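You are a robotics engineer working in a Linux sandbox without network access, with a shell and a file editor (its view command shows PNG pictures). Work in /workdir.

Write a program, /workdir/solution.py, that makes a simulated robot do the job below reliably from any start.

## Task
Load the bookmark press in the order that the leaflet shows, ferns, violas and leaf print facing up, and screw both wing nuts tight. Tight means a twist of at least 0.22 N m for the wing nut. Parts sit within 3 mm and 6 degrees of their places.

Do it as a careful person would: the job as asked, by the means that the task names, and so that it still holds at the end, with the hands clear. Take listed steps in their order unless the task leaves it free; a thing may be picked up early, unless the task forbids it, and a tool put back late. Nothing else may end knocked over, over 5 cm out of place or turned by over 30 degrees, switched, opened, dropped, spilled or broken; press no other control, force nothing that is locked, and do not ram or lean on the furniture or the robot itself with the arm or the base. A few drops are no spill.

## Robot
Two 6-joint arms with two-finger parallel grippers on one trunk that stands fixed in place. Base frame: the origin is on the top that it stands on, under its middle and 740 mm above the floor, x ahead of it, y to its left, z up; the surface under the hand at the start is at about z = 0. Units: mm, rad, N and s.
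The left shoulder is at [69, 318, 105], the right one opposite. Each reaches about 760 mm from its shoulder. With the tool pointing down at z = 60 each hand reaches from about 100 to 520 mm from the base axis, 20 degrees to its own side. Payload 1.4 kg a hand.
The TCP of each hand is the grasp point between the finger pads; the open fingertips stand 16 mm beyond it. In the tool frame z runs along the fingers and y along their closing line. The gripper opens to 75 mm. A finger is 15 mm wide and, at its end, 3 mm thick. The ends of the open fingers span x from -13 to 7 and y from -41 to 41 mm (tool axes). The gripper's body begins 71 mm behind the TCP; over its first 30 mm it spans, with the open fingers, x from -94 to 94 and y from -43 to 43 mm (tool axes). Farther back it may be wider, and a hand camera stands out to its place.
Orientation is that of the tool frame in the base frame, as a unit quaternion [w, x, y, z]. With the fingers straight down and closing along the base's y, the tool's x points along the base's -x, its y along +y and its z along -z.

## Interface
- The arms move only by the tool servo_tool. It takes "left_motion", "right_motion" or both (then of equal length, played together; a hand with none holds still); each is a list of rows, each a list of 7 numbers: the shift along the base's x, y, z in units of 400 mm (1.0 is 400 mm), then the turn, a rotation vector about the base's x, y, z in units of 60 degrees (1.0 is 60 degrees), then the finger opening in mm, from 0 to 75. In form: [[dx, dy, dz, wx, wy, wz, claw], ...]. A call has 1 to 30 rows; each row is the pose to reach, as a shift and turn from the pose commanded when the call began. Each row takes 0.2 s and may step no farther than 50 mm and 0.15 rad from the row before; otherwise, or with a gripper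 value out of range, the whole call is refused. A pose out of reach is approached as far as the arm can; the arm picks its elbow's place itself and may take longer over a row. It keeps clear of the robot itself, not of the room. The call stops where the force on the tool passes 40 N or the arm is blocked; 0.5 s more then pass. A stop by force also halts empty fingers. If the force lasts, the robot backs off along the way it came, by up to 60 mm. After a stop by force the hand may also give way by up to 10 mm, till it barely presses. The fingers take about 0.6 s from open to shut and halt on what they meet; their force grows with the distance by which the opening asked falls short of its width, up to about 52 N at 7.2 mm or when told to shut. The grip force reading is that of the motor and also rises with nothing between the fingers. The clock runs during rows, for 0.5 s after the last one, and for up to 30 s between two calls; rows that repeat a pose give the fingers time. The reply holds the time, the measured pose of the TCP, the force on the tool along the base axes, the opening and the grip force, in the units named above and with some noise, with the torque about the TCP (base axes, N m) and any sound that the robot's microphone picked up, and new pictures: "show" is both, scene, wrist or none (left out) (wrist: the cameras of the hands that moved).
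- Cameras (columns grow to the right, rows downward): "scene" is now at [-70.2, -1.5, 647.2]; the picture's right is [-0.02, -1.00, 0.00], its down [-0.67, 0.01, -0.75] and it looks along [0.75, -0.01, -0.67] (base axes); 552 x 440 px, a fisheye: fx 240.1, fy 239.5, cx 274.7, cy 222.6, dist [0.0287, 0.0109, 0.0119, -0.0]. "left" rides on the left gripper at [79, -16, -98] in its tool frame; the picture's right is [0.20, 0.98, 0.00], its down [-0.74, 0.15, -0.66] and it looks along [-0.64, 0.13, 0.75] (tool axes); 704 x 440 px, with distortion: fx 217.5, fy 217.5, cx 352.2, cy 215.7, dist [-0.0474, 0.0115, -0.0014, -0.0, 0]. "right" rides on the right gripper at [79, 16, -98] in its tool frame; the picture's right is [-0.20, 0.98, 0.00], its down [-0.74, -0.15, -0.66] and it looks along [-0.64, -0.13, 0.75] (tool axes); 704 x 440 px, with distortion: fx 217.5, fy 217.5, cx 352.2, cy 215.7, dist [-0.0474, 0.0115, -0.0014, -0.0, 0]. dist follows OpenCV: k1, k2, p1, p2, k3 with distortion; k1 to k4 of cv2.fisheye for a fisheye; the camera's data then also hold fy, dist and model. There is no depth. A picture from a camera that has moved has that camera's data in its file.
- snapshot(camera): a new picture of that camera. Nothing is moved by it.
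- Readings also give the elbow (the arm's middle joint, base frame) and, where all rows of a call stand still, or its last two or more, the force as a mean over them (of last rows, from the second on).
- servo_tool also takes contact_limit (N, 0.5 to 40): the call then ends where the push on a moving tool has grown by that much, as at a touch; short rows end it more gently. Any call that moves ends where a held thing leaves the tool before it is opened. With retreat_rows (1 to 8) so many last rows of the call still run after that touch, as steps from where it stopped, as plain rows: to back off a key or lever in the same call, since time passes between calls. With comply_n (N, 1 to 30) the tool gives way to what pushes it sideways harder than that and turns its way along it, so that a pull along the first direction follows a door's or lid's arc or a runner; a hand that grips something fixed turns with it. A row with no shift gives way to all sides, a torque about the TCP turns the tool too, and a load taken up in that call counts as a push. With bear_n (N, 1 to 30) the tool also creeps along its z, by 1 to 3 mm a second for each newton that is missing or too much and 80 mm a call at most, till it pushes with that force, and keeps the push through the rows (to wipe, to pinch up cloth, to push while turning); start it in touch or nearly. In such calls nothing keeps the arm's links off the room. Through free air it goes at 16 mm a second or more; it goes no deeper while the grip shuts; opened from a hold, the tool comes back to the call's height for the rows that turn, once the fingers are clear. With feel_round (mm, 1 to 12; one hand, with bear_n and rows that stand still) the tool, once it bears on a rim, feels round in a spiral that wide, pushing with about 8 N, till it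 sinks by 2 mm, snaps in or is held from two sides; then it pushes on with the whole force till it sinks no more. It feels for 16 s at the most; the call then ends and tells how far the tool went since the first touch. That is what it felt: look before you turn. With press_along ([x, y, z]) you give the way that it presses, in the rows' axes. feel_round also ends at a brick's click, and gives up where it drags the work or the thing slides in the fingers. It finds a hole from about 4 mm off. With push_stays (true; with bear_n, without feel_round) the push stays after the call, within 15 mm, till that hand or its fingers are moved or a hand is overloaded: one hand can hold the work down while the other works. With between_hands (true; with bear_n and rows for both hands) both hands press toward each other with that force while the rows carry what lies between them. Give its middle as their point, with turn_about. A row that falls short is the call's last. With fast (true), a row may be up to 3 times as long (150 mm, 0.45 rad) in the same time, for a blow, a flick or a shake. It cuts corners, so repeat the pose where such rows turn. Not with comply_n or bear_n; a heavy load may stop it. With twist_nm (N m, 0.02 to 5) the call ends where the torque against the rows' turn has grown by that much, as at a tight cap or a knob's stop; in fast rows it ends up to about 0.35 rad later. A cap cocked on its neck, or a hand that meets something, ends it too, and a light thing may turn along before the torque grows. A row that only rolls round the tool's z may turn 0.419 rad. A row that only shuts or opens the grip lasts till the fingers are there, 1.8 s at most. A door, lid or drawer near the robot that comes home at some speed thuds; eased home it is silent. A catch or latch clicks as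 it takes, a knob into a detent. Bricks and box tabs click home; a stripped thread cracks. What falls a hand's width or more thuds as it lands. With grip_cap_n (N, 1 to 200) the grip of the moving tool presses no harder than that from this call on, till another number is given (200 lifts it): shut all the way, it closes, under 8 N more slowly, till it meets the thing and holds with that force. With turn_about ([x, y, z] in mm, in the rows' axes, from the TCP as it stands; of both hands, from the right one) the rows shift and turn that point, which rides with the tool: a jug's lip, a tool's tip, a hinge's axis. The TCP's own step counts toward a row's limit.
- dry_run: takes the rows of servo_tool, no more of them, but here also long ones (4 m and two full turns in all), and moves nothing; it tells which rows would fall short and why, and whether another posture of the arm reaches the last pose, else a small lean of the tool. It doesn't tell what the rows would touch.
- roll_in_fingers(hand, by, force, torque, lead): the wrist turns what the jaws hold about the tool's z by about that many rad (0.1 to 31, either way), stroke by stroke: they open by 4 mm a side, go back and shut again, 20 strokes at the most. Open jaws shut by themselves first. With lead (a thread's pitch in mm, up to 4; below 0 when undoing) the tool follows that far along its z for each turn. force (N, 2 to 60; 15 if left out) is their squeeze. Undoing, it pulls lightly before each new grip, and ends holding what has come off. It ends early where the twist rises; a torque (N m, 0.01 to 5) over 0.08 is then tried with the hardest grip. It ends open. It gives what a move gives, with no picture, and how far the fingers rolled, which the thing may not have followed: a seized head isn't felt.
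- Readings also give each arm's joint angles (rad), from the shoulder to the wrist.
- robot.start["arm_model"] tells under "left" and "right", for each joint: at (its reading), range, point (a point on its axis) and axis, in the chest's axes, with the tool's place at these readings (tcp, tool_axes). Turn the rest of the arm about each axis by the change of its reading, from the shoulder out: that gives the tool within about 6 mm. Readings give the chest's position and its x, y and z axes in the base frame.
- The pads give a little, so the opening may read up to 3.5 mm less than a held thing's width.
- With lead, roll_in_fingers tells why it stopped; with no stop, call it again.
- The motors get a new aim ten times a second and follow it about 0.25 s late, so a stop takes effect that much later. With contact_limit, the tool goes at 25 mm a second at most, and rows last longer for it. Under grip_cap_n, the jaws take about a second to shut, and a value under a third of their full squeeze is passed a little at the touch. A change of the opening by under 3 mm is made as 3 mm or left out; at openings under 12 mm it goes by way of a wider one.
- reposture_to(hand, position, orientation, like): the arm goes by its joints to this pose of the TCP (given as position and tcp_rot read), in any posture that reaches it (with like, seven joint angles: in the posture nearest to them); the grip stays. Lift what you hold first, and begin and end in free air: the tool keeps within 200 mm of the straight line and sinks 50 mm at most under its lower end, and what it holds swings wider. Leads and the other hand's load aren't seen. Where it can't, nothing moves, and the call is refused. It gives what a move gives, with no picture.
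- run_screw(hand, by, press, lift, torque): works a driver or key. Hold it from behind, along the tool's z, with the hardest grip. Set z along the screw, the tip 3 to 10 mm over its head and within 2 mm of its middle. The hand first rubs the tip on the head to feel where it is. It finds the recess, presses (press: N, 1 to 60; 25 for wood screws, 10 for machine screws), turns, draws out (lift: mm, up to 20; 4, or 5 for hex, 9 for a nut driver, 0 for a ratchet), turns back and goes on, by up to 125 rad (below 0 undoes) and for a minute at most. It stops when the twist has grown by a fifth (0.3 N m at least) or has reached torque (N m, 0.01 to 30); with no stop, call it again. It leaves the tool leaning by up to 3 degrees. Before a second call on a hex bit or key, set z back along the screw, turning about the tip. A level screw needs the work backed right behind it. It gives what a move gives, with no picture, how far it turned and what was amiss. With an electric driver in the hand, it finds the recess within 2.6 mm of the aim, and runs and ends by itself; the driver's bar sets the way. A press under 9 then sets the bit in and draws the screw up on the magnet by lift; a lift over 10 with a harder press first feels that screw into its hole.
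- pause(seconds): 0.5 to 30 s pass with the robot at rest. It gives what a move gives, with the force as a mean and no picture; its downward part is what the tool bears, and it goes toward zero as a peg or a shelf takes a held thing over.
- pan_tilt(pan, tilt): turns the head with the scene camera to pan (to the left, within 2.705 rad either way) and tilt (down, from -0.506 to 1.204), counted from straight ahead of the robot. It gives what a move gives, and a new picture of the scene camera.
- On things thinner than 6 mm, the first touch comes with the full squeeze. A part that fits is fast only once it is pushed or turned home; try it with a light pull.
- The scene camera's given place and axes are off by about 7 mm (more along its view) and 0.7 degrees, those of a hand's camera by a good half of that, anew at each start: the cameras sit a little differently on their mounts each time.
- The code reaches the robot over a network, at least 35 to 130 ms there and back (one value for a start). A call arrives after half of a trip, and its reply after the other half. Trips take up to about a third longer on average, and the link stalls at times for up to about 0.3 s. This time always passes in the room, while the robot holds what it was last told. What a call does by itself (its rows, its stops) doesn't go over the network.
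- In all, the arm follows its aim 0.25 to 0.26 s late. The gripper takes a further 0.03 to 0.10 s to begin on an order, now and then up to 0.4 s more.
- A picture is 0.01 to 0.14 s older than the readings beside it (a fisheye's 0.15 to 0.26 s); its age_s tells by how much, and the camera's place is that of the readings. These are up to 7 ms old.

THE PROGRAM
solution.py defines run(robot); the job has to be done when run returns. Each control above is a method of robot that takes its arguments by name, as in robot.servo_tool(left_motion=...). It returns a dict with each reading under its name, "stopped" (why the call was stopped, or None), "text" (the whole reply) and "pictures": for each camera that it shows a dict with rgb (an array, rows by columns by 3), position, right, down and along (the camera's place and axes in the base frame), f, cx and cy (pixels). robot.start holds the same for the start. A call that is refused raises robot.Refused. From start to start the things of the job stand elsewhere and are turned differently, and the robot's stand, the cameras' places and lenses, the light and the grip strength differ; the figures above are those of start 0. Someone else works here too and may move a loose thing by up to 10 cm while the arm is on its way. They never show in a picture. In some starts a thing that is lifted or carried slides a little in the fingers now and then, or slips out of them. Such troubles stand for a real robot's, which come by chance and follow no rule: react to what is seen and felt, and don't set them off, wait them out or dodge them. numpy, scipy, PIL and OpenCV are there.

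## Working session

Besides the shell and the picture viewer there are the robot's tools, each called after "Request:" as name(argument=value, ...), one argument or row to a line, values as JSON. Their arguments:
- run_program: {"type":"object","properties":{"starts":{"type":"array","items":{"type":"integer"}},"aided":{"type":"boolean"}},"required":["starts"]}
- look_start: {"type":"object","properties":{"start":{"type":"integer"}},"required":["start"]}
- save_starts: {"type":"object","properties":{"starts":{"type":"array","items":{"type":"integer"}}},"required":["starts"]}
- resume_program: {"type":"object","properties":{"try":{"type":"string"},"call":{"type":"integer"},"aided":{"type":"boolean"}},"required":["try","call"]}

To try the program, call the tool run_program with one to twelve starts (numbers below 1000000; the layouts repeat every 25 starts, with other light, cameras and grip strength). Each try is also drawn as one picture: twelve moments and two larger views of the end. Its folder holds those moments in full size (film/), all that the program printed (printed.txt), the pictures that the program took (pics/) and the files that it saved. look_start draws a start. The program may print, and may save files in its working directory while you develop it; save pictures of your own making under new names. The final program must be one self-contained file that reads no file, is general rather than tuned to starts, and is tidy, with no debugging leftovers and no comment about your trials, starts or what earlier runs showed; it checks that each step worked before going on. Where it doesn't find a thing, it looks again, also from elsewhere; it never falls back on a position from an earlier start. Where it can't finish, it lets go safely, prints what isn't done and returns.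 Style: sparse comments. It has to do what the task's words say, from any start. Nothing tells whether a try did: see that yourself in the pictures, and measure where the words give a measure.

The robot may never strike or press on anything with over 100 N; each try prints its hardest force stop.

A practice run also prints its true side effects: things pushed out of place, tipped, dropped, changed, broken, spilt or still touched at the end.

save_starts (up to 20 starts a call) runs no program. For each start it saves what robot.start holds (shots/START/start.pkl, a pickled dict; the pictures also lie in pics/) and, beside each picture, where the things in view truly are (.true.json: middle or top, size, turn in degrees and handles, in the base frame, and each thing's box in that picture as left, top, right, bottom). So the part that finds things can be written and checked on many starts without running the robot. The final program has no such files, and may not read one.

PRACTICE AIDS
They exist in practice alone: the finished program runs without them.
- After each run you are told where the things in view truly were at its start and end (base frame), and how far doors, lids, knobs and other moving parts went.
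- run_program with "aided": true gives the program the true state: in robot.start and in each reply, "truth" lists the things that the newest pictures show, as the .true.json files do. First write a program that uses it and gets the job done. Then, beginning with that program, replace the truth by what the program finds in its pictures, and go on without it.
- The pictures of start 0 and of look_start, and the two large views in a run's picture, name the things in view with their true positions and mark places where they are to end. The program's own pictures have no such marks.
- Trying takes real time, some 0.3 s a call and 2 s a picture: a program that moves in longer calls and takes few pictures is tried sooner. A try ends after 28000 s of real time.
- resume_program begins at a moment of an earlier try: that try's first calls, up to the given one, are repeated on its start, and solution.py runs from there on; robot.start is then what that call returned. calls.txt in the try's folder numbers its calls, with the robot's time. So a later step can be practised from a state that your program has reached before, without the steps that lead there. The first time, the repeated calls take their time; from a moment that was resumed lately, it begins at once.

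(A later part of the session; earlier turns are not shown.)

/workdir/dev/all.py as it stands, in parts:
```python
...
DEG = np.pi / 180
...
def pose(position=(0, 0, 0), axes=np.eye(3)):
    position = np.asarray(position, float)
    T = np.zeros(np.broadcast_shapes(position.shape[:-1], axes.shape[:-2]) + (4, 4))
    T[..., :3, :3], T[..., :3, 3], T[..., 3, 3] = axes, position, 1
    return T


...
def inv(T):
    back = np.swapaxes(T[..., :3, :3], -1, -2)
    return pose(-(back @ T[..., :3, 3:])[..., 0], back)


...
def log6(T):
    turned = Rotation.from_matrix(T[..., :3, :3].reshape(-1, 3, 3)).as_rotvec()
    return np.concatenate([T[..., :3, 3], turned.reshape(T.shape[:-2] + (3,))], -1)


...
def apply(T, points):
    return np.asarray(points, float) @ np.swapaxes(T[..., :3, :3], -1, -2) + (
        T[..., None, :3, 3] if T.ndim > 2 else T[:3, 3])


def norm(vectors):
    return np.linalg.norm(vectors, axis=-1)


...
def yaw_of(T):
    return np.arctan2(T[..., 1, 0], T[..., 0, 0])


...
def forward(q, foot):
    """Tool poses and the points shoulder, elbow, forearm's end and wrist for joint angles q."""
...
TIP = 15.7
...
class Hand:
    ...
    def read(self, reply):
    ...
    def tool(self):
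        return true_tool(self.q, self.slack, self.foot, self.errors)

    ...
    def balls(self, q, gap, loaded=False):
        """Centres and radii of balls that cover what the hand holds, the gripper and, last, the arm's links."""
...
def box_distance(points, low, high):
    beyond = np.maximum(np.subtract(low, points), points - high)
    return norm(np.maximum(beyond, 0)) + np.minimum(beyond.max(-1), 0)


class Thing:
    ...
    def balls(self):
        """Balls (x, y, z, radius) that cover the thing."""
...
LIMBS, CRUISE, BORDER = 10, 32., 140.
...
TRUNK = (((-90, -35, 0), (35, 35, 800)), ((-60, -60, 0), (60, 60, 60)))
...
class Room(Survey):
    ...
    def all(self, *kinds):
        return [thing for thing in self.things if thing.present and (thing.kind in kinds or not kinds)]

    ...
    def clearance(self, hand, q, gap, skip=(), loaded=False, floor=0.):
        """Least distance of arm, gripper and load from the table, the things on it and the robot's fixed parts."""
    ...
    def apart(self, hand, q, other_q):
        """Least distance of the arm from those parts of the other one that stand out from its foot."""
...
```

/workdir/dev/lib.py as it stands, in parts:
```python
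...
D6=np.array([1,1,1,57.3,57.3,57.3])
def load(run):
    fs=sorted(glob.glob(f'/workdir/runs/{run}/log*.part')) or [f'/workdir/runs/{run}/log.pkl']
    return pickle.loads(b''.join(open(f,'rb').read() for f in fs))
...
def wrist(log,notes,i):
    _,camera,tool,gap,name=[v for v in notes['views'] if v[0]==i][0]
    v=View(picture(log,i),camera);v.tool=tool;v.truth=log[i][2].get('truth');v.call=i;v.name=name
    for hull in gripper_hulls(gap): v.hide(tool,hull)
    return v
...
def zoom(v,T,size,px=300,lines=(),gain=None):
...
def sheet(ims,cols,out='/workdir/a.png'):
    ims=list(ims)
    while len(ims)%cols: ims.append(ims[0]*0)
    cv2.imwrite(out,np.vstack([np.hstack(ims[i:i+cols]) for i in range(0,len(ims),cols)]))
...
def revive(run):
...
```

Request:
run_program(
  starts=[18,22,6,21,16,24],
  aided=true,
)

```text
start 18: the program ran to its end; ended at 1512 s after 990 calls; force stops 0; side effects: none; picture: runs/039_start18/film.png
truly, at the start (base frame, mm): bookmark press base middle [265.0, 332.0, 29.0], turned -72.0 degrees; fern blotter middle [617.0, 387.0, 18.0], turned -40.0 degrees; corrugated spacer middle [281.0, 138.0, 18.0], turned -52.0 degrees; viola blotter middle [565.0, 325.0, 18.0], turned -40.0 degrees; corrugated spacer middle [668.0, 448.0, 18.0], turned -40.0 degrees; press top board middle [214.0, -30.0, 6.0], turned 132.0 degrees; wide washer middle [458.0, 239.0, 19.0], turned -122.0 degrees; wide washer middle [434.0, 202.0, 19.0], turned -122.0 degrees; wing nut middle [379.0, 409.0, 9.0], turned -121.0 degrees; wing nut middle [563.0, 208.0, 9.0], turned 176.0 degrees; yard pilea middle [235.0, -440.0, 98.0], turned 153.0 degrees; leaflet middle [581.0, -26.0, 133.0], turned -145.0 degrees; press board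 rest middle [249.0, 113.0, 8.0], turned -142.0 degrees
truly, at the end (base frame, mm): bookmark press base middle [264.0, 323.0, 29.0], turned -77.0 degrees; fern blotter middle [264.0, 322.0, 20.0], turned -77.0 degrees; corrugated spacer middle [264.0, 322.0, 24.0], turned 103.0 degrees; viola blotter middle [264.0, 322.0, 28.0], turned 103.0 degrees; corrugated spacer middle [264.0, 322.0, 32.0], turned -77.0 degrees; press top board middle [264.0, 322.0, 40.0], turned 103.0 degrees; wide washer middle [282.0, 242.0, 47.0], turned -59.0 degrees; wing nut middle [245.0, 403.0, 58.0], turned -1.0 degrees; wing nut middle [282.0, 243.0, 58.0], turned -57.0 degrees; yard pilea middle [235.0, -440.0, 98.0], turned 153.0 degrees; press board rest middle [249.0, 113.0, 8.0], turned -142.0 degrees; wing nut board middle [446.0, 221.0, 10.0], turned -122.0 degrees; blotter rest middle [617.0, 387.0, 8.0], turned -130.0 degrees; leaflet middle [581.0, -26.0, 133.0], turned -145.0 degrees
#42 search spacer
#185 drag spacer True
#224 TROUBLE the left arm was stopped: stopped in row 5 (left hand): the held thing left the tool; the commanded pose is now the measured one run/_logged_run/glide/pick_up/fetch
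#225 search top
#340 search nut
#655 stroke True 18 gap 2.50 F 29.40 12 24 30 31 30 36 35 40 40 45 55
#655 MORE idle 0.07 6/-0/-0 18/-0/-0 24/1/-0 24/3/-0 23/5/-0 29/6/-0 28/8/-0 33/10/-0 33/11/-0 38/13/-0 48/14/-0
#681 search nut
#711 search nut
#960 stroke True 18 gap 2.20 F 29.90 7 19 20 20 26 27 27 35 31 36 42 42 42 50 48 58
#960 MORE idle 0.07 0/-0/-0 12/1/-0 13/3/-0 14/4/-0 19/6/-0 20/8/-0 20/9/-0 28/11/-0 25/12/1 29/13/1 35/15/1 36/16/1 35/18/1 43/19/1 41/21/1 51/23/1
The press is loaded and both wing nuts are tight.
cpu 203 MB 649

start 22: the program ran to its end; ended at 1225 s after 732 calls; force stops 0; side effects: none; picture: runs/039_start22/film.png
truly, at the start (base frame, mm): bookmark press base middle [170.0, -30.0, 29.0], turned 176.0 degrees; fern blotter middle [304.0, 294.0, 18.0], turned -20.0 degrees; corrugated spacer middle [304.0, -173.0, 18.0], turned 6.0 degrees; viola blotter middle [277.0, 218.0, 18.0], turned -20.0 degrees; corrugated spacer middle [332.0, 369.0, 18.0], turned -20.0 degrees; press top board middle [375.0, -294.0, 20.0], turned -58.0 degrees; wing nut middle [399.0, 88.0, 8.0], turned -1.0 degrees; wing nut middle [445.0, 7.0, 9.0], turned 131.0 degrees; blotter rest middle [304.0, 294.0, 8.0], turned -110.0 degrees; press board rest middle [309.0, -212.0, 8.0], turned -84.0 degrees; wing nut board middle [346.0, -7.0, 10.0], turned -95.0 degrees; leaflet middle [598.0, -34.0, 133.0], turned -91.0 degrees; yard pothos middle [687.0, 605.0, 87.0], turned -95.0 degrees; yard pilea middle [677.0, -595.0, 98.0], turned -162.0 degrees
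truly, at the end (base frame, mm): bookmark press base middle [184.0, -46.0, 29.0], turned -176.0 degrees; fern blotter middle [183.0, -46.0, 20.0], turned -175.0 degrees; corrugated spacer middle [184.0, -46.0, 24.0], turned 5.0 degrees; viola blotter middle [183.0, -46.0, 28.0], turned -175.0 degrees; corrugated spacer middle [183.0, -46.0, 32.0], turned -175.0 degrees; press top board middle [184.0, -46.0, 40.0], turned 4.0 degrees; wide washer middle [266.0, -39.0, 47.0], turned 172.0 degrees; wide washer middle [102.0, -52.0, 47.0], turned -136.0 degrees; wing nut middle [103.0, -52.0, 58.0], turned 163.0 degrees; wing nut middle [266.0, -39.0, 65.0], turned -6.0 degrees; blotter rest middle [304.0, 294.0, 8.0], turned -110.0 degrees; wing nut board middle [345.0, -8.0, 10.0], turned -94.0 degrees; press board rest middle [308.0, -212.0, 8.0], turned -84.0 degrees; leaflet middle [598.0, -34.0, 133.0], turned -91.0 degrees
#74 moved press [-38.1 6.9 0.2 0.0 -0.1 52.4]
#163 TROUBLE the left arm was stopped: stopped in row 7 (left hand): the held thing left the tool; the commanded pose is now the measured one run/_logged_run/glide/pick_up/fetch
#164 search spacer
#315 search nut
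#534 stroke True 18 gap 2.60 F 30.30 14 25 36 31 45 49 44 46 48 54
#534 MORE idle 0.07 7/-0/-0 18/-0/-0 28/1/-0 24/2/-0 38/4/-0 42/6/-0 37/7/-0 39/9/-0 40/10/-0 47/12/-0
#546 TROUBLE the left arm was stopped: stopped in row 10 (left hand): the held thing left the tool; the commanded pose is now the measured one run/_logged_run/drive/travel/set_down
#547 search nut
#599 search nut
#615 TROUBLE the left arm was stopped: stopped in row 7 (left hand): the held thing left the tool; the commanded pose is now the measured one run/_logged_run/glide/pick_up/fetch
#616 search nut
#657 TROUBLE the left arm was stopped: out of reach run/_logged_run/start_nut/screw/attempt
#665 search base
#693 stroke True 18 gap 2.60 F 31.40 7 22 31 42 54
#693 MORE idle 0.07 0/-0/-0 15/-0/-0 24/1/-0 34/-0/1 47/-0/1
#715 moved press [-16.2 14.8 0.4 -0.1 0.0 -171.4]
The press is loaded and both wing nuts are tight.
cpu 212 MB 679

start 6: the program ran to its end; ended at 1335 s after 917 calls; force stops 0; side effects: none; picture: runs/039_start6/film.png
truly, at the start (base frame, mm): bookmark press base middle [345.0, 234.0, 29.0], turned -125.0 degrees; fern blotter middle [532.0, 443.0, 18.0], turned -58.0 degrees; corrugated spacer middle [261.0, 11.0, 18.0], turned -51.0 degrees; viola blotter middle [464.0, 400.0, 18.0], turned -58.0 degrees; corrugated spacer middle [600.0, 485.0, 18.0], turned -58.0 degrees; press top board middle [158.0, 34.0, 18.0], turned -57.0 degrees; wide washer middle [415.0, 182.0, 19.0], turned -135.0 degrees; wide washer middle [384.0, 151.0, 19.0], turned -135.0 degrees; wing nut middle [521.0, 206.0, 9.0], turned 128.0 degrees; wing nut middle [418.0, 77.0, 9.0], turned -159.0 degrees; wing nut board middle [400.0, 166.0, 10.0], turned -135.0 degrees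; blotter rest middle [532.0, 443.0, 8.0], turned -148.0 degrees; press board rest middle [230.0, -14.0, 8.0], turned -141.0 degrees; yard pilea middle [199.0, -475.0, 98.0], turned 153.0 degrees; leaflet middle [648.0, 47.0, 133.0], turned -144.0 degrees
truly, at the end (base frame, mm): bookmark press base middle [314.0, 258.0, 29.0], turned -133.0 degrees; fern blotter middle [315.0, 258.0, 20.0], turned -133.0 degrees; corrugated spacer middle [314.0, 259.0, 24.0], turned 47.0 degrees; viola blotter middle [315.0, 258.0, 28.0], turned 47.0 degrees; corrugated spacer middle [315.0, 258.0, 32.0], turned 47.0 degrees; press top board middle [314.0, 258.0, 40.0], turned 47.0 degrees; wide washer middle [258.0, 199.0, 47.0], turned 173.0 degrees; wide washer middle [370.0, 319.0, 47.0], turned 124.0 degrees; wing nut middle [258.0, 198.0, 58.0], turned -65.0 degrees; wing nut middle [370.0, 318.0, 58.0], turned -29.0 degrees; wing nut board middle [400.0, 166.0, 10.0], turned -135.0 degrees; press board rest middle [230.0, -14.0, 8.0], turned -141.0 degrees; yard pilea middle [199.0, -475.0, 98.0], turned 153.0 degrees; blotter rest middle [532.0, 443.0, 8.0], turned -148.0 degrees
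#249 search nut
#556 stroke True 18 gap 2.40 F 30.80 10 25 26 27 23 28 32 31 30 46 35 31 36 33
#556 MORE idle 0.07 3/-0/-0 18/1/-0 19/2/-0 19/4/-0 16/5/-0 20/7/-0 25/8/-0 24/10/-0 23/11/1 38/12/1 28/13/2 24/14/3 29/15/3 26/16/5
#581 search nut
#606 search base
#888 stroke True 18 gap 2.40 F 28.70 18 28 30 35 34 37 41 43 43 51 46 55
#888 MORE idle 0.07 11/-0/-0 21/-0/-0 23/1/-0 28/2/-0 27/4/-0 30/5/-0 34/7/-0 36/8/1 36/9/1 44/11/1 39/12/1 48/13/1
The press is loaded and both wing nuts are tight.
cpu 157 MB 632

start 21: the program ran to its end; ended at 1230 s after 773 calls; force stops 0; side effects: none; picture: runs/039_start21/film.png
truly, at the start (base frame, mm): bookmark press base middle [146.0, 73.0, 29.0], turned 1.0 degrees; fern blotter middle [280.0, 270.0, 18.0], turned -21.0 degrees; corrugated spacer middle [368.0, -173.0, 18.0], turned 15.0 degrees; viola blotter middle [251.0, 195.0, 18.0], turned -21.0 degrees; corrugated spacer middle [309.0, 345.0, 18.0], turned -21.0 degrees; press top board middle [462.0, -308.0, 17.0], turned -80.0 degrees; wide washer middle [355.0, -22.0, 19.0], turned -73.0 degrees; wing nut middle [305.0, -8.0, 9.0], turned -90.0 degrees; wing nut middle [457.0, 83.0, 9.0], turned -67.0 degrees; press board rest middle [378.0, -212.0, 8.0], turned -75.0 degrees; blotter rest middle [280.0, 270.0, 8.0], turned -111.0 degrees; wing nut board middle [348.0, -1.0, 10.0], turned -73.0 degrees; leaflet middle [635.0, -9.0, 133.0], turned -90.0 degrees; yard pothos middle [687.0, 605.0, 87.0], turned -95.0 degrees; yard pilea middle [677.0, -595.0, 98.0], turned -162.0 degrees
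truly, at the end (base frame, mm): bookmark press base middle [197.0, 151.0, 26.0], turned -19.0 degrees; fern blotter middle [201.0, 159.0, 26.0], turned -19.0 degrees; corrugated spacer middle [196.0, 148.0, 26.0], turned 161.0 degrees; viola blotter middle [197.0, 152.0, 25.0], turned -19.0 degrees; corrugated spacer middle [199.0, 155.0, 26.0], turned -19.0 degrees; press top board middle [194.0, 140.0, 27.0], turned 161.0 degrees; wide washer middle [114.0, 160.0, 26.0], turned 161.0 degrees; wing nut middle [266.0, 96.0, 27.0], turned -25.0 degrees; wing nut middle [108.0, 143.0, 27.0], turned 156.0 degrees; blotter rest middle [282.0, 276.0, 8.0], turned -111.0 degrees; press board rest middle [378.0, -212.0, 8.0], turned -75.0 degrees; wing nut board middle [348.0, -1.0, 10.0], turned -73.0 degrees
#92 moved press [40.7 40.8 0.0 -0.0 -0.0 -12.3]
#313 search nut
#613 stroke True 18 gap 2.30 F 29.10 15 17 23 33 29 30 38 32 32 35 42 32 43 43 34
#613 MORE idle 0.07 8/-0/-0 10/2/-0 16/3/-0 26/5/-0 22/6/-0 23/8/-0 31/10/-0 24/12/-0 25/14/-0 28/15/-0 35/16/1 25/18/1 36/19/2 36/19/3 27/20/4
#623 TROUBLE the left arm was stopped: stopped in row 2 (left hand): the held thing left the tool; the commanded pose is now the measured one run/_logged_run/grip/pick_up/fetch
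#629 search nut
#663 search nut
#706 TROUBLE the left arm was stopped: out of reach run/_logged_run/stroke/_str/run_down
#721 TROUBLE the fingers missed the base pick_up/fetch/move_press/place_press/screw
#742 TROUBLE the fingers missed the base pick_up/fetch/move_press/place_press/screw
#754 TROUBLE the fingers missed the base pick_up/fetch/move_press/place_press/screw
Stopped because the fingers missed the base. Not done: screw a wing nut tight, put the press back.
cpu 217 MB 651

start 16: the program ran to its end; ended at 1397 s after 880 calls; force stops 0; side effects: none; picture: runs/039_start16/film.png
truly, at the start (base frame, mm): bookmark press base middle [328.0, 387.0, 29.0], turned -27.0 degrees; fern blotter middle [543.0, 476.0, 18.0], turned -42.0 degrees; corrugated spacer middle [216.0, 115.0, 18.0], turned -30.0 degrees; viola blotter middle [490.0, 417.0, 18.0], turned -42.0 degrees; corrugated spacer middle [597.0, 535.0, 18.0], turned -42.0 degrees; press top board middle [237.0, -26.0, 18.0], turned 158.0 degrees; wide washer middle [442.0, 262.0, 19.0], turned -147.0 degrees; wide washer middle [405.0, 239.0, 19.0], turned -147.0 degrees; wing nut middle [437.0, 134.0, 9.0], turned 25.0 degrees; wing nut middle [482.0, 230.0, 9.0], turned -93.0 degrees; yard pilea middle [235.0, -440.0, 98.0], turned 153.0 degrees; leaflet middle [593.0, 46.0, 133.0], turned -141.0 degrees; press board rest middle [196.0, 80.0, 8.0], turned -120.0 degrees; blotter rest middle [543.0, 476.0, 8.0], turned -132.0 degrees
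truly, at the end (base frame, mm): bookmark press base middle [335.0, 387.0, 29.0], turned -35.0 degrees; fern blotter middle [334.0, 388.0, 20.0], turned -35.0 degrees; corrugated spacer middle [335.0, 387.0, 24.0], turned -35.0 degrees; viola blotter middle [335.0, 387.0, 28.0], turned -35.0 degrees; corrugated spacer middle [335.0, 388.0, 32.0], turned -36.0 degrees; press top board middle [334.0, 387.0, 40.0], turned 145.0 degrees; wide washer middle [402.0, 340.0, 47.0], turned -12.0 degrees; wing nut middle [402.0, 340.0, 58.0], turned 151.0 degrees; wing nut middle [268.0, 434.0, 58.0], turned -10.0 degrees; wing nut board middle [424.0, 250.0, 10.0], turned -147.0 degrees; yard pilea middle [235.0, -440.0, 98.0], turned 153.0 degrees; blotter rest middle [544.0, 476.0, 8.0], turned -132.0 degrees; press board rest middle [196.0, 80.0, 8.0], turned -120.0 degrees; leaflet middle [593.0, 46.0, 133.0], turned -141.0 degrees
#58 search spacer
#314 search nut
#581 stroke True 18 gap 2.50 F 31.20 14 22 14 16 31 28 29 31 39 43 40 40 39 43 38 45 54
#581 MORE idle 0.07 8/-0/-0 15/1/-0 7/3/-0 9/5/-0 24/7/-0 21/8/-0 22/10/-0 24/12/-0 32/13/-0 36/15/-0 33/17/-0 33/19/-0 32/20/-0 36/22/-0 31/24/-0 38/26/-0 47/27/-0
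#606 search nut
#847 stroke True 18 gap 2.50 F 31.10 9 26 22 34 36 36 36 37 41 44 43 45 59
#847 MORE idle 0.07 2/-0/-0 19/-0/-0 15/2/-0 27/2/1 29/4/1 29/6/1 29/7/1 30/9/1 34/11/1 37/12/1 36/13/1 38/15/1 52/17/1
The press is loaded and both wing nuts are tight.
cpu 208 MB 679

start 24: the program ran to its end; ended at 1187 s after 681 calls; force stops 0; side effects: none; picture: runs/039_start24/film.png
truly, at the start (base frame, mm): bookmark press base middle [342.0, 211.0, 29.0], turned -131.0 degrees; fern blotter middle [588.0, 350.0, 18.0], turned -69.0 degrees; corrugated spacer middle [279.0, 50.0, 18.0], turned -52.0 degrees; viola blotter middle [513.0, 322.0, 18.0], turned -69.0 degrees; corrugated spacer middle [663.0, 379.0, 18.0], turned -69.0 degrees; press top board middle [278.0, 285.0, 6.0], turned -138.0 degrees; wide washer middle [415.0, 182.0, 19.0], turned -135.0 degrees; wide washer middle [384.0, 151.0, 19.0], turned -135.0 degrees; wing nut middle [459.0, 138.0, 9.0], turned 78.0 degrees; wing nut middle [425.0, 63.0, 9.0], turned -162.0 degrees; wing nut board middle [400.0, 166.0, 10.0], turned -135.0 degrees; yard pilea middle [199.0, -475.0, 98.0], turned 153.0 degrees; blotter rest middle [588.0, 350.0, 8.0], turned -159.0 degrees; press board rest middle [248.0, 25.0, 8.0], turned -142.0 degrees; leaflet middle [563.0, -29.0, 133.0], turned -142.0 degrees
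truly, at the end (base frame, mm): bookmark press base middle [324.0, 238.0, 29.0], turned -141.0 degrees; fern blotter middle [325.0, 239.0, 20.0], turned -141.0 degrees; corrugated spacer middle [324.0, 239.0, 24.0], turned 39.0 degrees; viola blotter middle [324.0, 238.0, 28.0], turned 39.0 degrees; corrugated spacer middle [324.0, 238.0, 32.0], turned -141.0 degrees; press top board middle [324.0, 238.0, 40.0], turned -141.0 degrees; wide washer middle [260.0, 188.0, 47.0], turned -142.0 degrees; wide washer middle [388.0, 290.0, 47.0], turned 171.0 degrees; wing nut middle [478.0, 57.0, 10.0], turned 141.0 degrees; wing nut middle [388.0, 290.0, 58.0], turned -42.0 degrees; wing nut board middle [400.0, 166.0, 10.0], turned -135.0 degrees; yard pilea middle [199.0, -475.0, 98.0], turned 153.0 degrees; press board rest middle [248.0, 25.0, 8.0], turned -142.0 degrees; blotter rest middle [588.0, 350.0, 8.0], turned -159.0 degrees; leaflet middle [563.0, -29.0, 133.0], turned -142.0 degrees
#145 drag spacer True
#278 search nut
#544 stroke True 18 gap 2.50 F 30.50 12 21 30 29 33 37 38 38 42 44 43 47
#544 MORE idle 0.07 5/-0/-0 14/-0/-0 24/2/-0 22/2/1 27/4/1 30/5/1 32/7/1 32/8/1 35/10/1 37/11/2 36/13/2 40/13/4
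#570 search nut
#667 drag nut False
#667 TROUBLE the nut cannot be taken fetch/thread_on/start_nut/screw/attempt
#667 drag nut False
#667 TROUBLE the nut cannot be taken fetch/thread_on/start_nut/screw/attempt
#667 drag nut False
#667 TROUBLE the nut cannot be taken fetch/thread_on/start_nut/screw/attempt
#667 drag nut False
#667 TROUBLE the nut cannot be taken fetch/thread_on/start_nut/screw/attempt
#667 drag nut False
#667 TROUBLE the nut cannot be taken fetch/thread_on/start_nut/screw/attempt
Stopped because the nut cannot be taken. Not done: screw a wing nut tight, put the press back.
cpu 198 MB 667
```

```bash
cd /workdir; echo == 22; awk -F'[# ]' '$2>533' runs/039_start22/trace.txt | cut -c1-190; echo == 21; awk -F'[# ]' '$2>612' runs/039_start21/trace.txt | cut -c1-190
```

```text
== 22
#534 stroke True 18 gap 2.60 F 30.30 14 25 36 31 45 49 44 46 48 54
#534 MORE idle 0.07 7/-0/-0 18/-0/-0 28/1/-0 24/2/-0 38/4/-0 42/6/-0 37/7/-0 39/9/-0 40/10/-0 47/12/-0
#535 pick nut 38.60 left 8.83 [428.9 7.6 8.5] 20.69 -> [414.0 229.9 4.2] 42.06
#537   see nut True 0.57/1.00/1.3  0.67
#542   creep 0.59 1.13
#545   held 0.64 [-0.0 0.1 -0.2 -0.2 -1.5 -2.1] 38.80 [0.6 -1.8 0.7]
#545 picked True 38.80
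#546 TROUBLE the left arm was stopped: stopped in row 10 (left hand): the held thing left the tool; the commanded pose is now the measured one run/_logged_run/drive/travel/set_down
#547 search nut
#573 found nut [394.4 169.2 8.0]
#573 pick nut 9.50 left 7.09 [394.4 169.2 8.0] 19.89 -> [419.9 195.8 4.6] 58.50
#575   see nut True 0.61/1.00/1.5  0.68
#580   creep 0.58 -0.62
#583   held 0.71 [0.0 0.0 0.0 0.0 0.0 0.0] 9.80 [-0.4 0.1 -1.0]
#583 picked True 9.80
#588   held 0.79 [0.0 0.0 0.0 0.0 0.0 0.0] 9.80 [-0.9 0.4 -0.6]
#592   creep 0.67 -1.61
#599 search nut
#606 found nut [416.1 206.4 8.3]
#606 set down nut [0.0 0.6 57.3] [-3.9 10.5 -5.1]
#606 pick nut 38.60 left 3.53 [416.1 206.4 8.3] 0.56 -> [255.1 30.1 58.5] 0.50
#608   see nut True 0.64/1.00/0.6  0.72
#613   creep 0.49 0.69
#615 TROUBLE the left arm was stopped: stopped in row 7 (left hand): the held thing left the tool; the commanded pose is now the measured one run/_logged_run/glide/pick_up/fetch
#616 search nut
#638 found nut [422.0 194.6 8.6]
#638 pick nut 38.60 left 3.58 [422.0 194.6 8.6] 0.99 -> [254.9 30.0 58.5] 0.45
#640   see nut True 0.65/1.00/1.0  0.70
#645   creep 0.58 -0.39
#648   held 0.56 [0.4 -0.3 -1.0 -0.3 -0.4 0.2] 38.80 [0.2 0.8 -1.3]
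#648 picked True 38.80
#650   held 0.62 [-0.1 -0.0 -1.0 -1.0 -0.3 -0.1] 38.80 [1.3 -0.8 0.1]
#650   see base True 0.58/0.61/1.3  
#654   creep 0.57 2.10
#656   held 0.63 [0.1 -0.2 -0.6 0.9 0.1 -0.3] 38.80 [-0.4 -0.1 1.9]
#656 threaded [-82.8 0.2 54.9 0.4 -0.2 -110.3]
#657 TROUBLE the left arm was stopped: out of reach run/_logged_run/start_nut/screw/attempt
#662   see base False 0.39/0.51/-1.0  
#665   see base False 0.39/0.96/-1.0  
#665 search base
#671 found base [213.8 -16.9 35.9]
#671   nut False 54.24 0.00 none [1.1 2.9 -179.0] T0/0/-132 T48/0/-153 T55/0/38
#673   see base True 0.57/0.89/1.1  
#673   nut True 50.54 89.51 0.57/0.89/1.1 [0.5 3.2 -179.0] T0/0/-132 T48/0/-153 T55/0/38
#676   see base True 0.56/0.86/1.5  
#676   nut True 48.87 0.00 0.56/0.86/1.5 [0.9 0.1 -0.1] T0/0/-132 T48/0/-153 T55/0/38
#682 stroke True 25 gap 38.40 F 15.60 31
#683   see base True 0.59/0.86/1.5  
#683   nut True 49.00 3.91 0.59/0.86/1.5 [1.5 -4.8 -2.1] T0/0/-134 T48/0/-155 T55/0/36
#693 stroke True 18 gap 2.60 F 31.40 7 22 31 42 54
#693 MORE idle 0.07 0/-0/-0 15/-0/-0 24/1/-0 34/-0/1 47/-0/1
#694 pick base 49.60 right 5.04 [205.5 -33.3 41.2] 0.38 -> [167.6 -44.3 0.4] 0.09
#696   see base True 0.77/0.85/4.3  
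#701   creep 0.40 0.74
#704   held 0.67 [-0.2 -0.1 0.2 -0.5 0.4 -0.4] 49.80 [0.4 -0.7 -4.0]
#704 picked True 49.80
#707   held 0.62 [0.1 0.0 -0.1 0.1 -0.2 0.1] 49.80 [0.8 0.2 -3.0]
#711   creep 0.65 0.10
#715   see base True 0.71/0.86/0.9  
#715 set down base [0.0 0.1 57.3] [1.3 0.1 0.1]
#715 moved press [-16.2 14.8 0.4 -0.1 0.0 -171.4]
== 21
#613 stroke True 18 gap 2.30 F 29.10 15 17 23 33 29 30 38 32 32 35 42 32 43 43 34
#613 MORE idle 0.07 8/-0/-0 10/2/-0 16/3/-0 26/5/-0 22/6/-0 23/8/-0 31/10/-0 24/12/-0 25/14/-0 28/15/-0 35/16/1 25/18/1 36/19/2 36/19/3 27/20/4
#614 pick nut 38.60 left 6.50 [461.2 82.1 8.9] 34.84 -> [252.8 -61.7 2.2] 41.84
#617   see nut True 0.48/1.00/1.8  0.72
#622   creep 1.54 1.86
#623 TROUBLE the left arm was stopped: stopped in row 2 (left hand): the held thing left the tool; the commanded pose is now the measured one run/_logged_run/grip/pick_up/fetch
#625 pick nut 38.60 left 6.45 [461.2 82.1 8.9] 34.81 -> [262.4 2.6 2.7] 37.89
#627   see nut False 0.09/1.00/-1.0  0.09
#629   see nut False 0.04/1.00/-1.0  0.00
#629 search nut
#635 found nut [484.2 104.2 7.8]
#637 picked False 60.00
#637 pick nut 9.50 left 7.76 [484.2 104.2 7.8] 32.11 -> [398.0 132.0 4.3] 61.44
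#640   see nut True 0.63/0.84/1.6  0.59
#645   creep 0.50 0.77
#648   held 0.54 [0.0 0.0 0.0 0.0 0.0 0.0] 9.90 [-0.7 1.2 -1.0]
#648 picked True 9.90
#652   held 0.67 [0.0 0.0 0.0 0.0 0.0 0.0] 9.90 [0.3 -0.5 0.0]
#656   creep 0.64 -1.23
#663 search nut
#670 found nut [391.6 132.0 8.7]
#670 set down nut [-0.9 0.5 57.3] [-6.2 -0.1 -4.3]
#670 pick nut 38.60 left 3.51 [391.6 132.0 8.7] 1.02 -> [105.6 138.6 58.2] 0.40
#672   see nut True 0.61/1.00/1.1  0.75
#677   creep 0.29 0.40
#680   held 0.61 [0.6 0.7 -0.1 -0.7 -0.6 -0.5] 38.90 [-0.2 0.3 -1.4]
#680 picked True 38.90
#683   held 0.56 [-0.1 -0.2 0.1 0.6 0.8 -0.1] 38.90 [0.3 -0.4 -0.1]
#683   see base False 0.26/0.77/-1.0  
#685   see base True 0.72/0.49/8.8  
#687   held 0.58 [-0.1 -0.0 0.2 0.0 0.5 -0.2] 38.90 [2.1 -0.6 0.8]
#687   see base True 0.53/0.80/3.2  
#692   creep 0.57 3.37
#694   held 0.58 [0.7 -0.3 0.2 1.6 -3.2 0.9] 38.60 [-0.9 -0.6 3.6]
#694 threaded [-81.6 -0.8 56.3 -0.5 -3.2 -76.5]
#700   see base True 0.62/0.64/1.0  
#700   nut True 54.50 0.34 0.62/0.64/1.0 [-0.1 -0.7 -0.4] T0/0/-15 T48/0/-86 T55/0/-91
#706 TROUBLE the left arm was stopped: out of reach run/_logged_run/stroke/_str/run_down
#710   see base False 0.55/0.80/10.1  
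#712   see base True 0.46/0.95/8.6  
#712   nut True 54.06 -1.56 none [-0.5 5.8 0.0] T0/0/-17 T48/0/-88 T55/0/94
#712 pick base 49.60 left 6.45 [189.5 134.6 41.6] 0.49 -> [192.4 77.6 0.3] 0.00
#715   see base True 0.62/0.71/0.8  
#720   creep 9.26 -3.20
#721 TROUBLE the fingers missed the base pick_up/fetch/move_press/place_press/screw
#725   see base True 0.54/0.80/4.8  
#725   nut False 54.06 0.00 0.54/0.80/4.8 [5.7 4.7 -1.1] T0/88/-18
#727   see base True 0.42/0.85/4.8  
#727   nut False 54.06 0.00 0.42/0.85/4.8 [5.6 5.9 -0.8] T0/88/-18
#729   see base False 0.31/0.96/-1.0  
#731   see base True 0.49/0.94/5.4  
#731   nut False 54.06 0.00 0.31/0.96/-1.0 [5.1 7.5 -0.8] T0/88/-18
#731 pick base 49.60 left 6.21 [214.5 131.7 36.1] 0.52 -> [193.9 77.9 0.3] 0.00
#733   see base False 0.39/0.90/-1.0  
#735   see base True 0.51/0.95/8.7  
#741   creep 10.05 -3.20
#742 TROUBLE the fingers missed the base pick_up/fetch/move_press/place_press/screw
#744 pick base 49.60 left 7.51 [211.6 134.8 35.9] 3.81 -> [210.8 79.2 0.3] 4.00
#746   see base True 0.51/1.00/5.8  
#746 picked False 69.00
#746 pick base 49.60 left 6.81 [229.2 135.5 35.6] 0.66 -> [210.8 79.2 0.3] 0.00
#748   see base True 0.56/0.95/5.2  
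#753   creep 14.66 1.97
#754 TROUBLE the fingers missed the base pick_up/fetch/move_press/place_press/screw
```

```bash
cd /workdir; awk -F'[# ]' '$2>543' runs/039_start24/trace.txt | cut -c1-170 | head -30
```

```text
#544 stroke True 18 gap 2.50 F 30.50 12 21 30 29 33 37 38 38 42 44 43 47
#544 MORE idle 0.07 5/-0/-0 14/-0/-0 24/2/-0 22/2/1 27/4/1 30/5/1 32/7/1 32/8/1 35/10/1 37/11/2 36/13/2 40/13/4
#545 pick nut 9.50 left 9.52 [464.2 136.7 9.0] 0.36 -> [316.0 -93.5 4.4] 60.50
#547   see nut True 0.54/1.00/1.4  0.64
#552   creep 0.32 0.01
#555   held 0.66 [0.0 0.0 0.0 0.0 0.0 0.0] 9.80 [-0.4 0.0 -1.1]
#555 picked True 9.80
#559   held 0.69 [0.0 0.0 0.0 0.0 0.0 0.0] 9.80 [-0.7 -0.4 0.5]
#563   creep 0.94 1.32
#570 search nut
#638 tour right True [-0.2 0.1 0.3 1.7 -0.3 0.9] [12.8 -4.1 -1.6]
#667 found nut [485.6 55.2 8.7]
#667 set down nut [1.0 0.1 57.3] [169.5 148.7 -4.4]
#667 drag nut False
#667 TROUBLE the nut cannot be taken fetch/thread_on/start_nut/screw/attempt
#667 drag nut False
#667 TROUBLE the nut cannot be taken fetch/thread_on/start_nut/screw/attempt
#667 drag nut False
#667 TROUBLE the nut cannot be taken fetch/thread_on/start_nut/screw/attempt
#667 drag nut False
#667 TROUBLE the nut cannot be taken fetch/thread_on/start_nut/screw/attempt
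#667 drag nut False
#667 TROUBLE the nut cannot be taken fetch/thread_on/start_nut/screw/attempt
```

```bash
cd /workdir/dev; cat rd.py; python3 - <<'E'
from lib import *
for run,i in (('039_start22',657),('039_start21',706)):
    log,notes=load(run);print([l for l in log[i][2]['text'].split('\n') if 'reach' in l or l.startswith('left_pos') or 'left_joint' in l or 'right_pos' in l])
ims=[]
for i in range(713,723):
    r=log[i][2]
    if 'left_position' in r: print(i,r['left_position'],r['left_finger_gap'],r['left_ft_force'])
for c in (700,710,712,715):
    v=wrist(log,notes,c);ims.append(cv2.resize(v.lens['rgb'][...,::-1],(528,330)));print(c,[(t['centre'],t['tilt'],t['yaw']) for t in v.truth if 'base' in t['name']])
print([(T[:3,3].round(1),round(yaw_of(T)/DEG,1)) for k,T,p,top in notes['things'] if k=='base'][-14:])
log,notes=load('039_start24')
for c in [v[0] for v in notes['views'] if 550<v[0]<600]:
    v=wrist(log,notes,c);print(c,[(t['centre'],t['tilt'],t['yaw']) for t in v.truth if t['name']=='wing nut'])
    if c in (559,570): ims.append(cv2.resize(zoom(v,pose(apply(v.tool,(0,0,TIP))),130,528)[99:429],(528,330)))
sheet(ims,3)
E
```

```text
from replay import *
log,notes=load(sys.argv[1])
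for i in range(int(sys.argv[2]),min(len(log),int(sys.argv[3])+1)):
    n,a,r=log[i]
    if n=='servo_tool' and 'text' in r:
        h='left' if 'left_motion' in a else 'right'
        print(i,len(a[h+'_motion']),r[h+'_position'],r[h+'_ft_force'],r[h+'_wrist_torque'][2],r[h+'_finger_gap'],r[h+'_grasp_force'],(r['stopped'] or '')[:70],*[f"{t['name'][-4:]}{t['centre']}{t['yaw']}/{t['tilt']}" for t in r.get('truth') or [] if any(k in t['name'] for k in sys.argv[4:]) and 'board' not in t['name'][-5:] and np.hypot(*np.subtract(t['centre'],r[h+'_position'])[:2])<110])
    else: print(i,n)
['left_position: [265.2, 16.8, 79.9]', 'left_joint angles: [0.935, 0.442, 0.0, 1.456, 1.203, 1.559, 0.009]', 'left hand out of reach, approached as far as the arm can: row 12 (row 12: the arm would meet the other arm; short by 0.0 mm and 0.052 rad)', 'right_position: [286.8, -182.0, 193.1]']
['left_position: [103.8, 151.8, 75.1]', 'left_joint angles: [1.511, -0.492, 0.0, 2.384, 1.227, 1.517, -1.527]', "left hand out of reach, approached as far as the arm can: row 1 (row 1: the arm would meet the robot's body; short by 20.0 mm and 0.105 rad)", 'right_position: [245.6, -347.6, 148.4]']
713 [206.8, 148.6, 94.8] 69.3 [0.7, 0.0, 0.1]
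714 [177.1, 148.7, 61.0] 69.3 [0.8, 0.9, 3.3]
716 [171.6, 140.5, 27.3] 63.5 [-0.2, -1.4, 1.6]
717 [173.7, 139.6, 25.1] 63.5 [-1.9, 0.0, -0.3]
718 [176.2, 138.7, 22.3] 63.5 [-0.3, -0.6, 2.4]
719 [176.2, 138.1, 21.8] 63.5 [-0.5, 0.4, 3.1]
720 [176.4, 138.2, 21.8] 63.5 [-1.5, -0.7, 5.1]
721 [178.7, 140.3, 20.5] 45.5 [-1.3, 0.0, 5.1]
722 [177.6, 137.0, 22.0] 61.5 [-0.7, -0.4, 1.0]
700 [([186.0, 128.0, 29.0], 0, -15.0)]
710 [([185.0, 132.0, 29.0], 0, -17.0)]
712 [([185.0, 132.0, 29.0], 0, -17.0)]
715 [([185.0, 132.0, 29.0], 0, -17.0)]
[(array([188.6, 117.6,   0.6]), np.float64(-11.5)), (array([188.5, 117.9,   0.6]), np.float64(-11.4)), (array([188.1, 118.5,   0.7]), np.float64(-11.1)), (array([188.1, 118. ,   0.9]), np.float64(-11.1)), (array([188.7, 118.5,   0.9]), np.float64(-11.1)), (array([187.5, 120.3,   1. ]), np.float64(-10.8)), (array([186.8, 121.4,   0.9]), np.float64(-10.6)), (array([188.2, 128.4,   0.6]), np.float64(-14.1)), (array([188.4, 128.5,   0.4]), np.float64(-15.0)), (array([187.9, 132.1,   0.4]), np.float64(-17.3)), (array([195. , 137.7,   0.1]), np.float64(-18.1)), (array([192., 141.,  -0.]), np.float64(-18.6)), (array([211.1, 141.3,  -0.7]), np.float64(-18.9)), (array([211.1, 141.3,  -0.7]), np.float64(-18.9))]
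555 [([460.0, 136.0, 53.0], 91, 78.0), ([388.0, 290.0, 58.0], 0, -42.0)]
559 [([315.0, -90.0, 59.0], 31, 104.0), ([388.0, 290.0, 58.0], 0, -42.0)]
570 [([307.0, -93.0, 70.0], 28, 104.0), ([388.0, 290.0, 58.0], 0, -42.0)]
573 [([348.0, -34.0, 130.0], 66, 114.0), ([388.0, 290.0, 58.0], 0, -42.0)]
575 [([261.0, 58.0, 121.0], 96, 155.0), ([388.0, 290.0, 58.0], 0, -42.0)]
577 [([374.0, 54.0, 89.0], 86, 134.0), ([388.0, 290.0, 58.0], 0, -42.0)]
579 [([364.0, 66.0, 65.0], 106, -108.0), ([388.0, 290.0, 58.0], 0, -42.0)]
582 [([414.0, 11.0, 80.0], 82, 69.0), ([388.0, 290.0, 58.0], 0, -42.0)]
584 [([357.0, -44.0, 84.0], 72, 47.0), ([388.0, 290.0, 58.0], 0, -42.0)]
586 [([396.0, 63.0, 69.0], 97, -173.0), ([388.0, 290.0, 58.0], 0, -42.0)]
588 [([398.0, 63.0, 93.0], 102, -119.0), ([388.0, 290.0, 58.0], 0, -42.0)]
590 [([371.0, 74.0, 61.0], 104, -119.0), ([388.0, 290.0, 58.0], 0, -42.0)]
592 [([360.0, 26.0, 68.0], 111, 127.0), ([388.0, 290.0, 58.0], 0, -42.0)]
594 [([441.0, 5.0, 115.0], 68, 59.0), ([388.0, 290.0, 58.0], 0, -42.0)]
```

View /workdir/a.png

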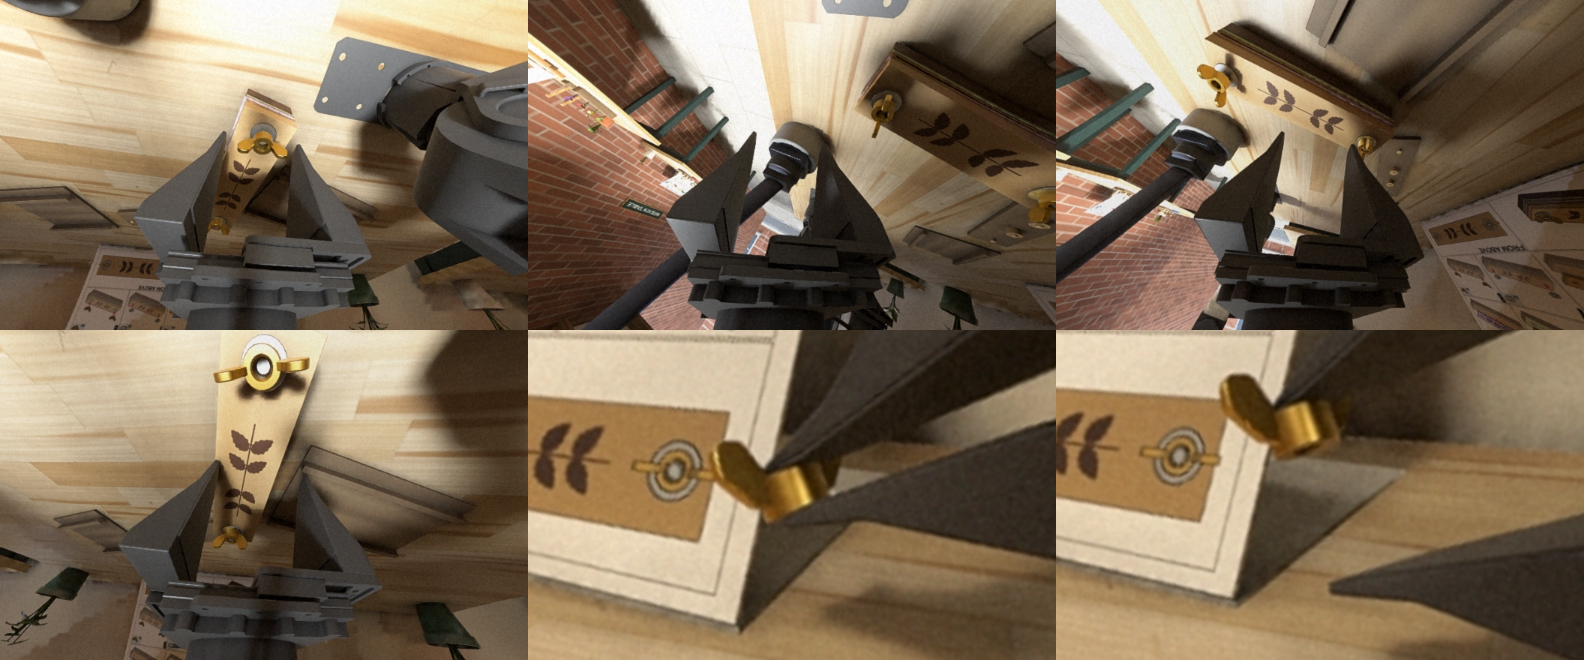

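```bash
cd /workdir/dev; python3 - <<'E'
from lib import *
for run,i in (('039_start22',657),('039_start21',706),('038_start7',635)):
    J,log,notes=revive(run);h=J.hands[0]
    for g in J.hands: g.read(log[i][2])
    print(run,h.q/DEG,J.clearance(h,h.q,58,J.all()),J.apart(h,h.q,J.hands[1].q),h.errors[6:9],h.errors[:6]/DEG)
    c,r=h.balls(h.q,58)
    for name,d in (('trunk',box_distance(c,*TRUNK[0])-r),('own',(box_distance(c-h.foot,(0,0,-105),(0,0,10))-70-r)[:-LIMBS]),('upper',(norm(c[:,None]-c[None,-LIMBS:3-LIMBS]).min(-1)-40-r)[:-LIMBS])):
        k=d.argmin();print('  ',name,d[k].round(1),k,len(c),c[k],apply(inv(h.tool()),c[k]))
    m=[m for m in notes['moves'] if m[0]=='left']
    print(np.array(log[i][1]['left_motion'])[:2,:6]*[400,400,400,60,60,60], log[i-1][2].get('left_position'), log[i][2]['left_ft_force'],log[i][2]['time']-log[i-1][2].get('time',0))
J,log,notes=revive('039_start21');h=J.hands[0]
for m in notes['moves'][-60:]:
    if m[0]=='left': print((log6(inv(forward(m[3][-1],h.foot)[0])@forward(m[4],h.foot)[0])*D6).round(0),end=' ')
E
ls
```

```text
039_start22 [-53.68  25.25  83.5   68.92  90.67  -0.62] 61.33703023390203 30.890868157081897 [-0.64  3.45 -1.92] [-0.06  0.33  0.52  2.79  0.57 -0.64]
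   trunk 135.5 77 82 [184.35 130.87 380.88] [ 127.66    1.86 -301.21]
   own 176.9 71 82 [198.37  79.22 177.24] [ 74.55 -16.28 -98.27]
   upper 128.5 71 82 [198.37  79.22 177.24] [ 74.55 -16.28 -98.27]
[[ -0.06   0.09  -0.32   0.26  -0.24  -6.86]
 [ -0.11   0.17  -0.62   0.52  -0.49 -13.72]] None [0.0, 1.5, 0.6] 1128.7
039_start21 [-86.61 -28.15 136.46  70.39  93.08  87.46] 26.243875982937084 396.48882501856315 [ 1.07 -1.76  1.01] [-0.39  1.21  0.45 -0.75 -1.24 -0.  ]
   trunk 52.0 10 82 [ 57.52  94.93 146.55] [-56.35  49.96 -71.99]
   own 28.5 9 82 [ 47.88 194.46 145.56] [-56.18 -50.04 -72.  ]
   upper 66.4 9 82 [ 47.88 194.46 145.56] [-56.18 -50.04 -72.  ]
[[ -9.19  12.81 -11.82   4.41   3.4    2.8 ]
 [ -5.33   7.32  -5.61   2.79   2.15   2.73]] [103.8, 151.8, 75.1] [1.0, -0.3, 12.6] 0.7999999999999545
038_start7 [-59.86  32.5   70.48  64.9   78.19 -73.67] 66.62718943108868 48.79774859878101 [-6.49  2.99 -0.58] [ 0.28  0.42 -0.18  0.73  0.1  -1.4 ]
   trunk 113.8 77 82 [177.99  96.74 372.35] [ -35.06  165.75 -311.41]
   own 304.7 12 82 [246.23 -36.98 150.78] [ -4.35  49.84 -72.14]
   upper 223.5 14 82 [274.22 -68.65 241.98] [ -43.29   -0.2  -150.15]
[[  0.57 -14.39  -1.01  -3.89   3.13   3.37]
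 [  1.57 -28.59  -1.07  -7.66   6.39   6.74]] [280.0, -77.2, 89.9] [-0.4, 1.9, 0.0] 0.8999999999999773
[ 2. -1.  2. -1.  0.  0.] [ 2. -2.  5. -0.  1.  0.] [ 0.  2.  4. -0.  1.  0.] [-1.  2.  3. -1.  1.  0.] [ 1. -0.  4. -0.  0.  0.] [-1.  3.  3. -1.  0.  0.] [ 0.  2.  4. -1.  0. -0.] [ 2.  2.  5. -1.  0.  0.] [ 1.  3.  5. -1.  0. -0.] [ 0.  3.  4. -1.  0. -0.] [ 1.  3.  3. -1.  0. -0.] [ 0.  2. -0. -1.  0.  0.] [ 0.  3.  1. -1.  1.  0.] [-0.  2.  2. -1.  1.  0.] [-0. -1.  2.  0.  0.  1.] [ 1.  0.  3. -0.  0.  1.] [ 1. -0.  2. -0.  0.  0.] [  7.  -9. -13.   3.   2.   0.] [  8.  15. -15.  -5.   3.  -7.] [ -3. -11.  11.   3.  -1.   0.] [ -6. -16.  17.   4.  -2.   0.] [19. -8. 12.  4. -2.  0.] [ 17. -13.  12.   5.  -3.   0.] [19.  6. 12.  5. -3.  0.] [12. 12.  9.  5. -3.  1.] [14.  5. 12.  6. -2. -0.] [18.  8. 15.  6. -2. -0.] [15.  8. 14.  6. -2.  0.] [15.  8. 11.  6. -2.  0.] [15.  8.  9.  6. -2.  0.] [13. 11. 10.  5. -3.  1.] [13.  7.  9.  6. -3.  1.] [15. 11. 16.  5. -2.  0.] [ 18. -10.  12.   5.  -3.  -1.] [ 9. 17. 13.  4. -3.  1.] [  6. -23.   9.   5.  -3.  -0.] [ 3. 19. 15.  4. -3.  1.] [14. 12. 14.  4. -3.  0.] [ 2. 16. 18.  4. -2.  0.] [15. 12. 14.  4. -3.  0.] [12.  9. 12.  5. -3.  0.] [17. 11. 16.  5. -2.  0.] [15. 10. 14.  5. -2.  0.] [15. 10. 11.  5. -2.  0.] [15.  9.  9.  5. -2.  0.] [15. 10. 10.  5. -2.  0.] [15.  8.  8.  6. -2.  0.] [16. 12. 16.  4. -2.  0.] [12. 11. 14.  4. -3.  0.] [15.  9. 15.  4. -2.  0.] [14. 10. 11.  4. -3.  0.] [19. 12. 12.  4. -2.  0.] [19. 12.  9.  4. -2.  0.] [19. 12.  6.  4. -2.  0.] [19. 12.  4.  4. -2.  0.] [18. 13.  4.  4. -2.  0.] [12. 10.  8.  4. -3.  0.] [15. 12. 16.  4. -3.  0.] [19.  4. 18.  4. -2.  0.] _sol.py
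all.py
b.sh
b.txt
build.py
c1.py
c2.py
cal0.pkl
cal2.pkl
cal4.pkl
cal5.pkl
cal8.pkl
cal9.pkl
e1.py
e10.py
e11.py
e12.py
e13.py
e14.py
e2.py
e3.py
e4.py
e5.py
e6.py
e7.py
e8.py
e9.py
ed.py
grid.py
kin0.py
leaf.py
lib.py
looks.pkl
mont.py
n1.py
o1.py
o2.py
old_plates.py
p1.py
rd.py
replay.py
self.pkl
store.pkl
t1.py
t10.py
t11.py
t12.py
t13.py
t14.py
t15.py
t16.py
t17.py
t18.py
t19.py
t2.py
t20.py
t21.py
t3.py
t4.py
t5.py
t6.py
t7.py
t8.py
t9.py
tail_log.py
trace.txt
v0.py
v1.py
v2.py
v3.py
v4.py
v5.py
v6.py
v7.py
v8.py
w1.py
w2.py
w3.py
x_exp.py
x_explore.py
x_lib.py
x_more.py
x_nuts.py
x_nuts2.py
x_say.py
x_score.py
x_shape.py
x_trace.py
x_truth.py
```

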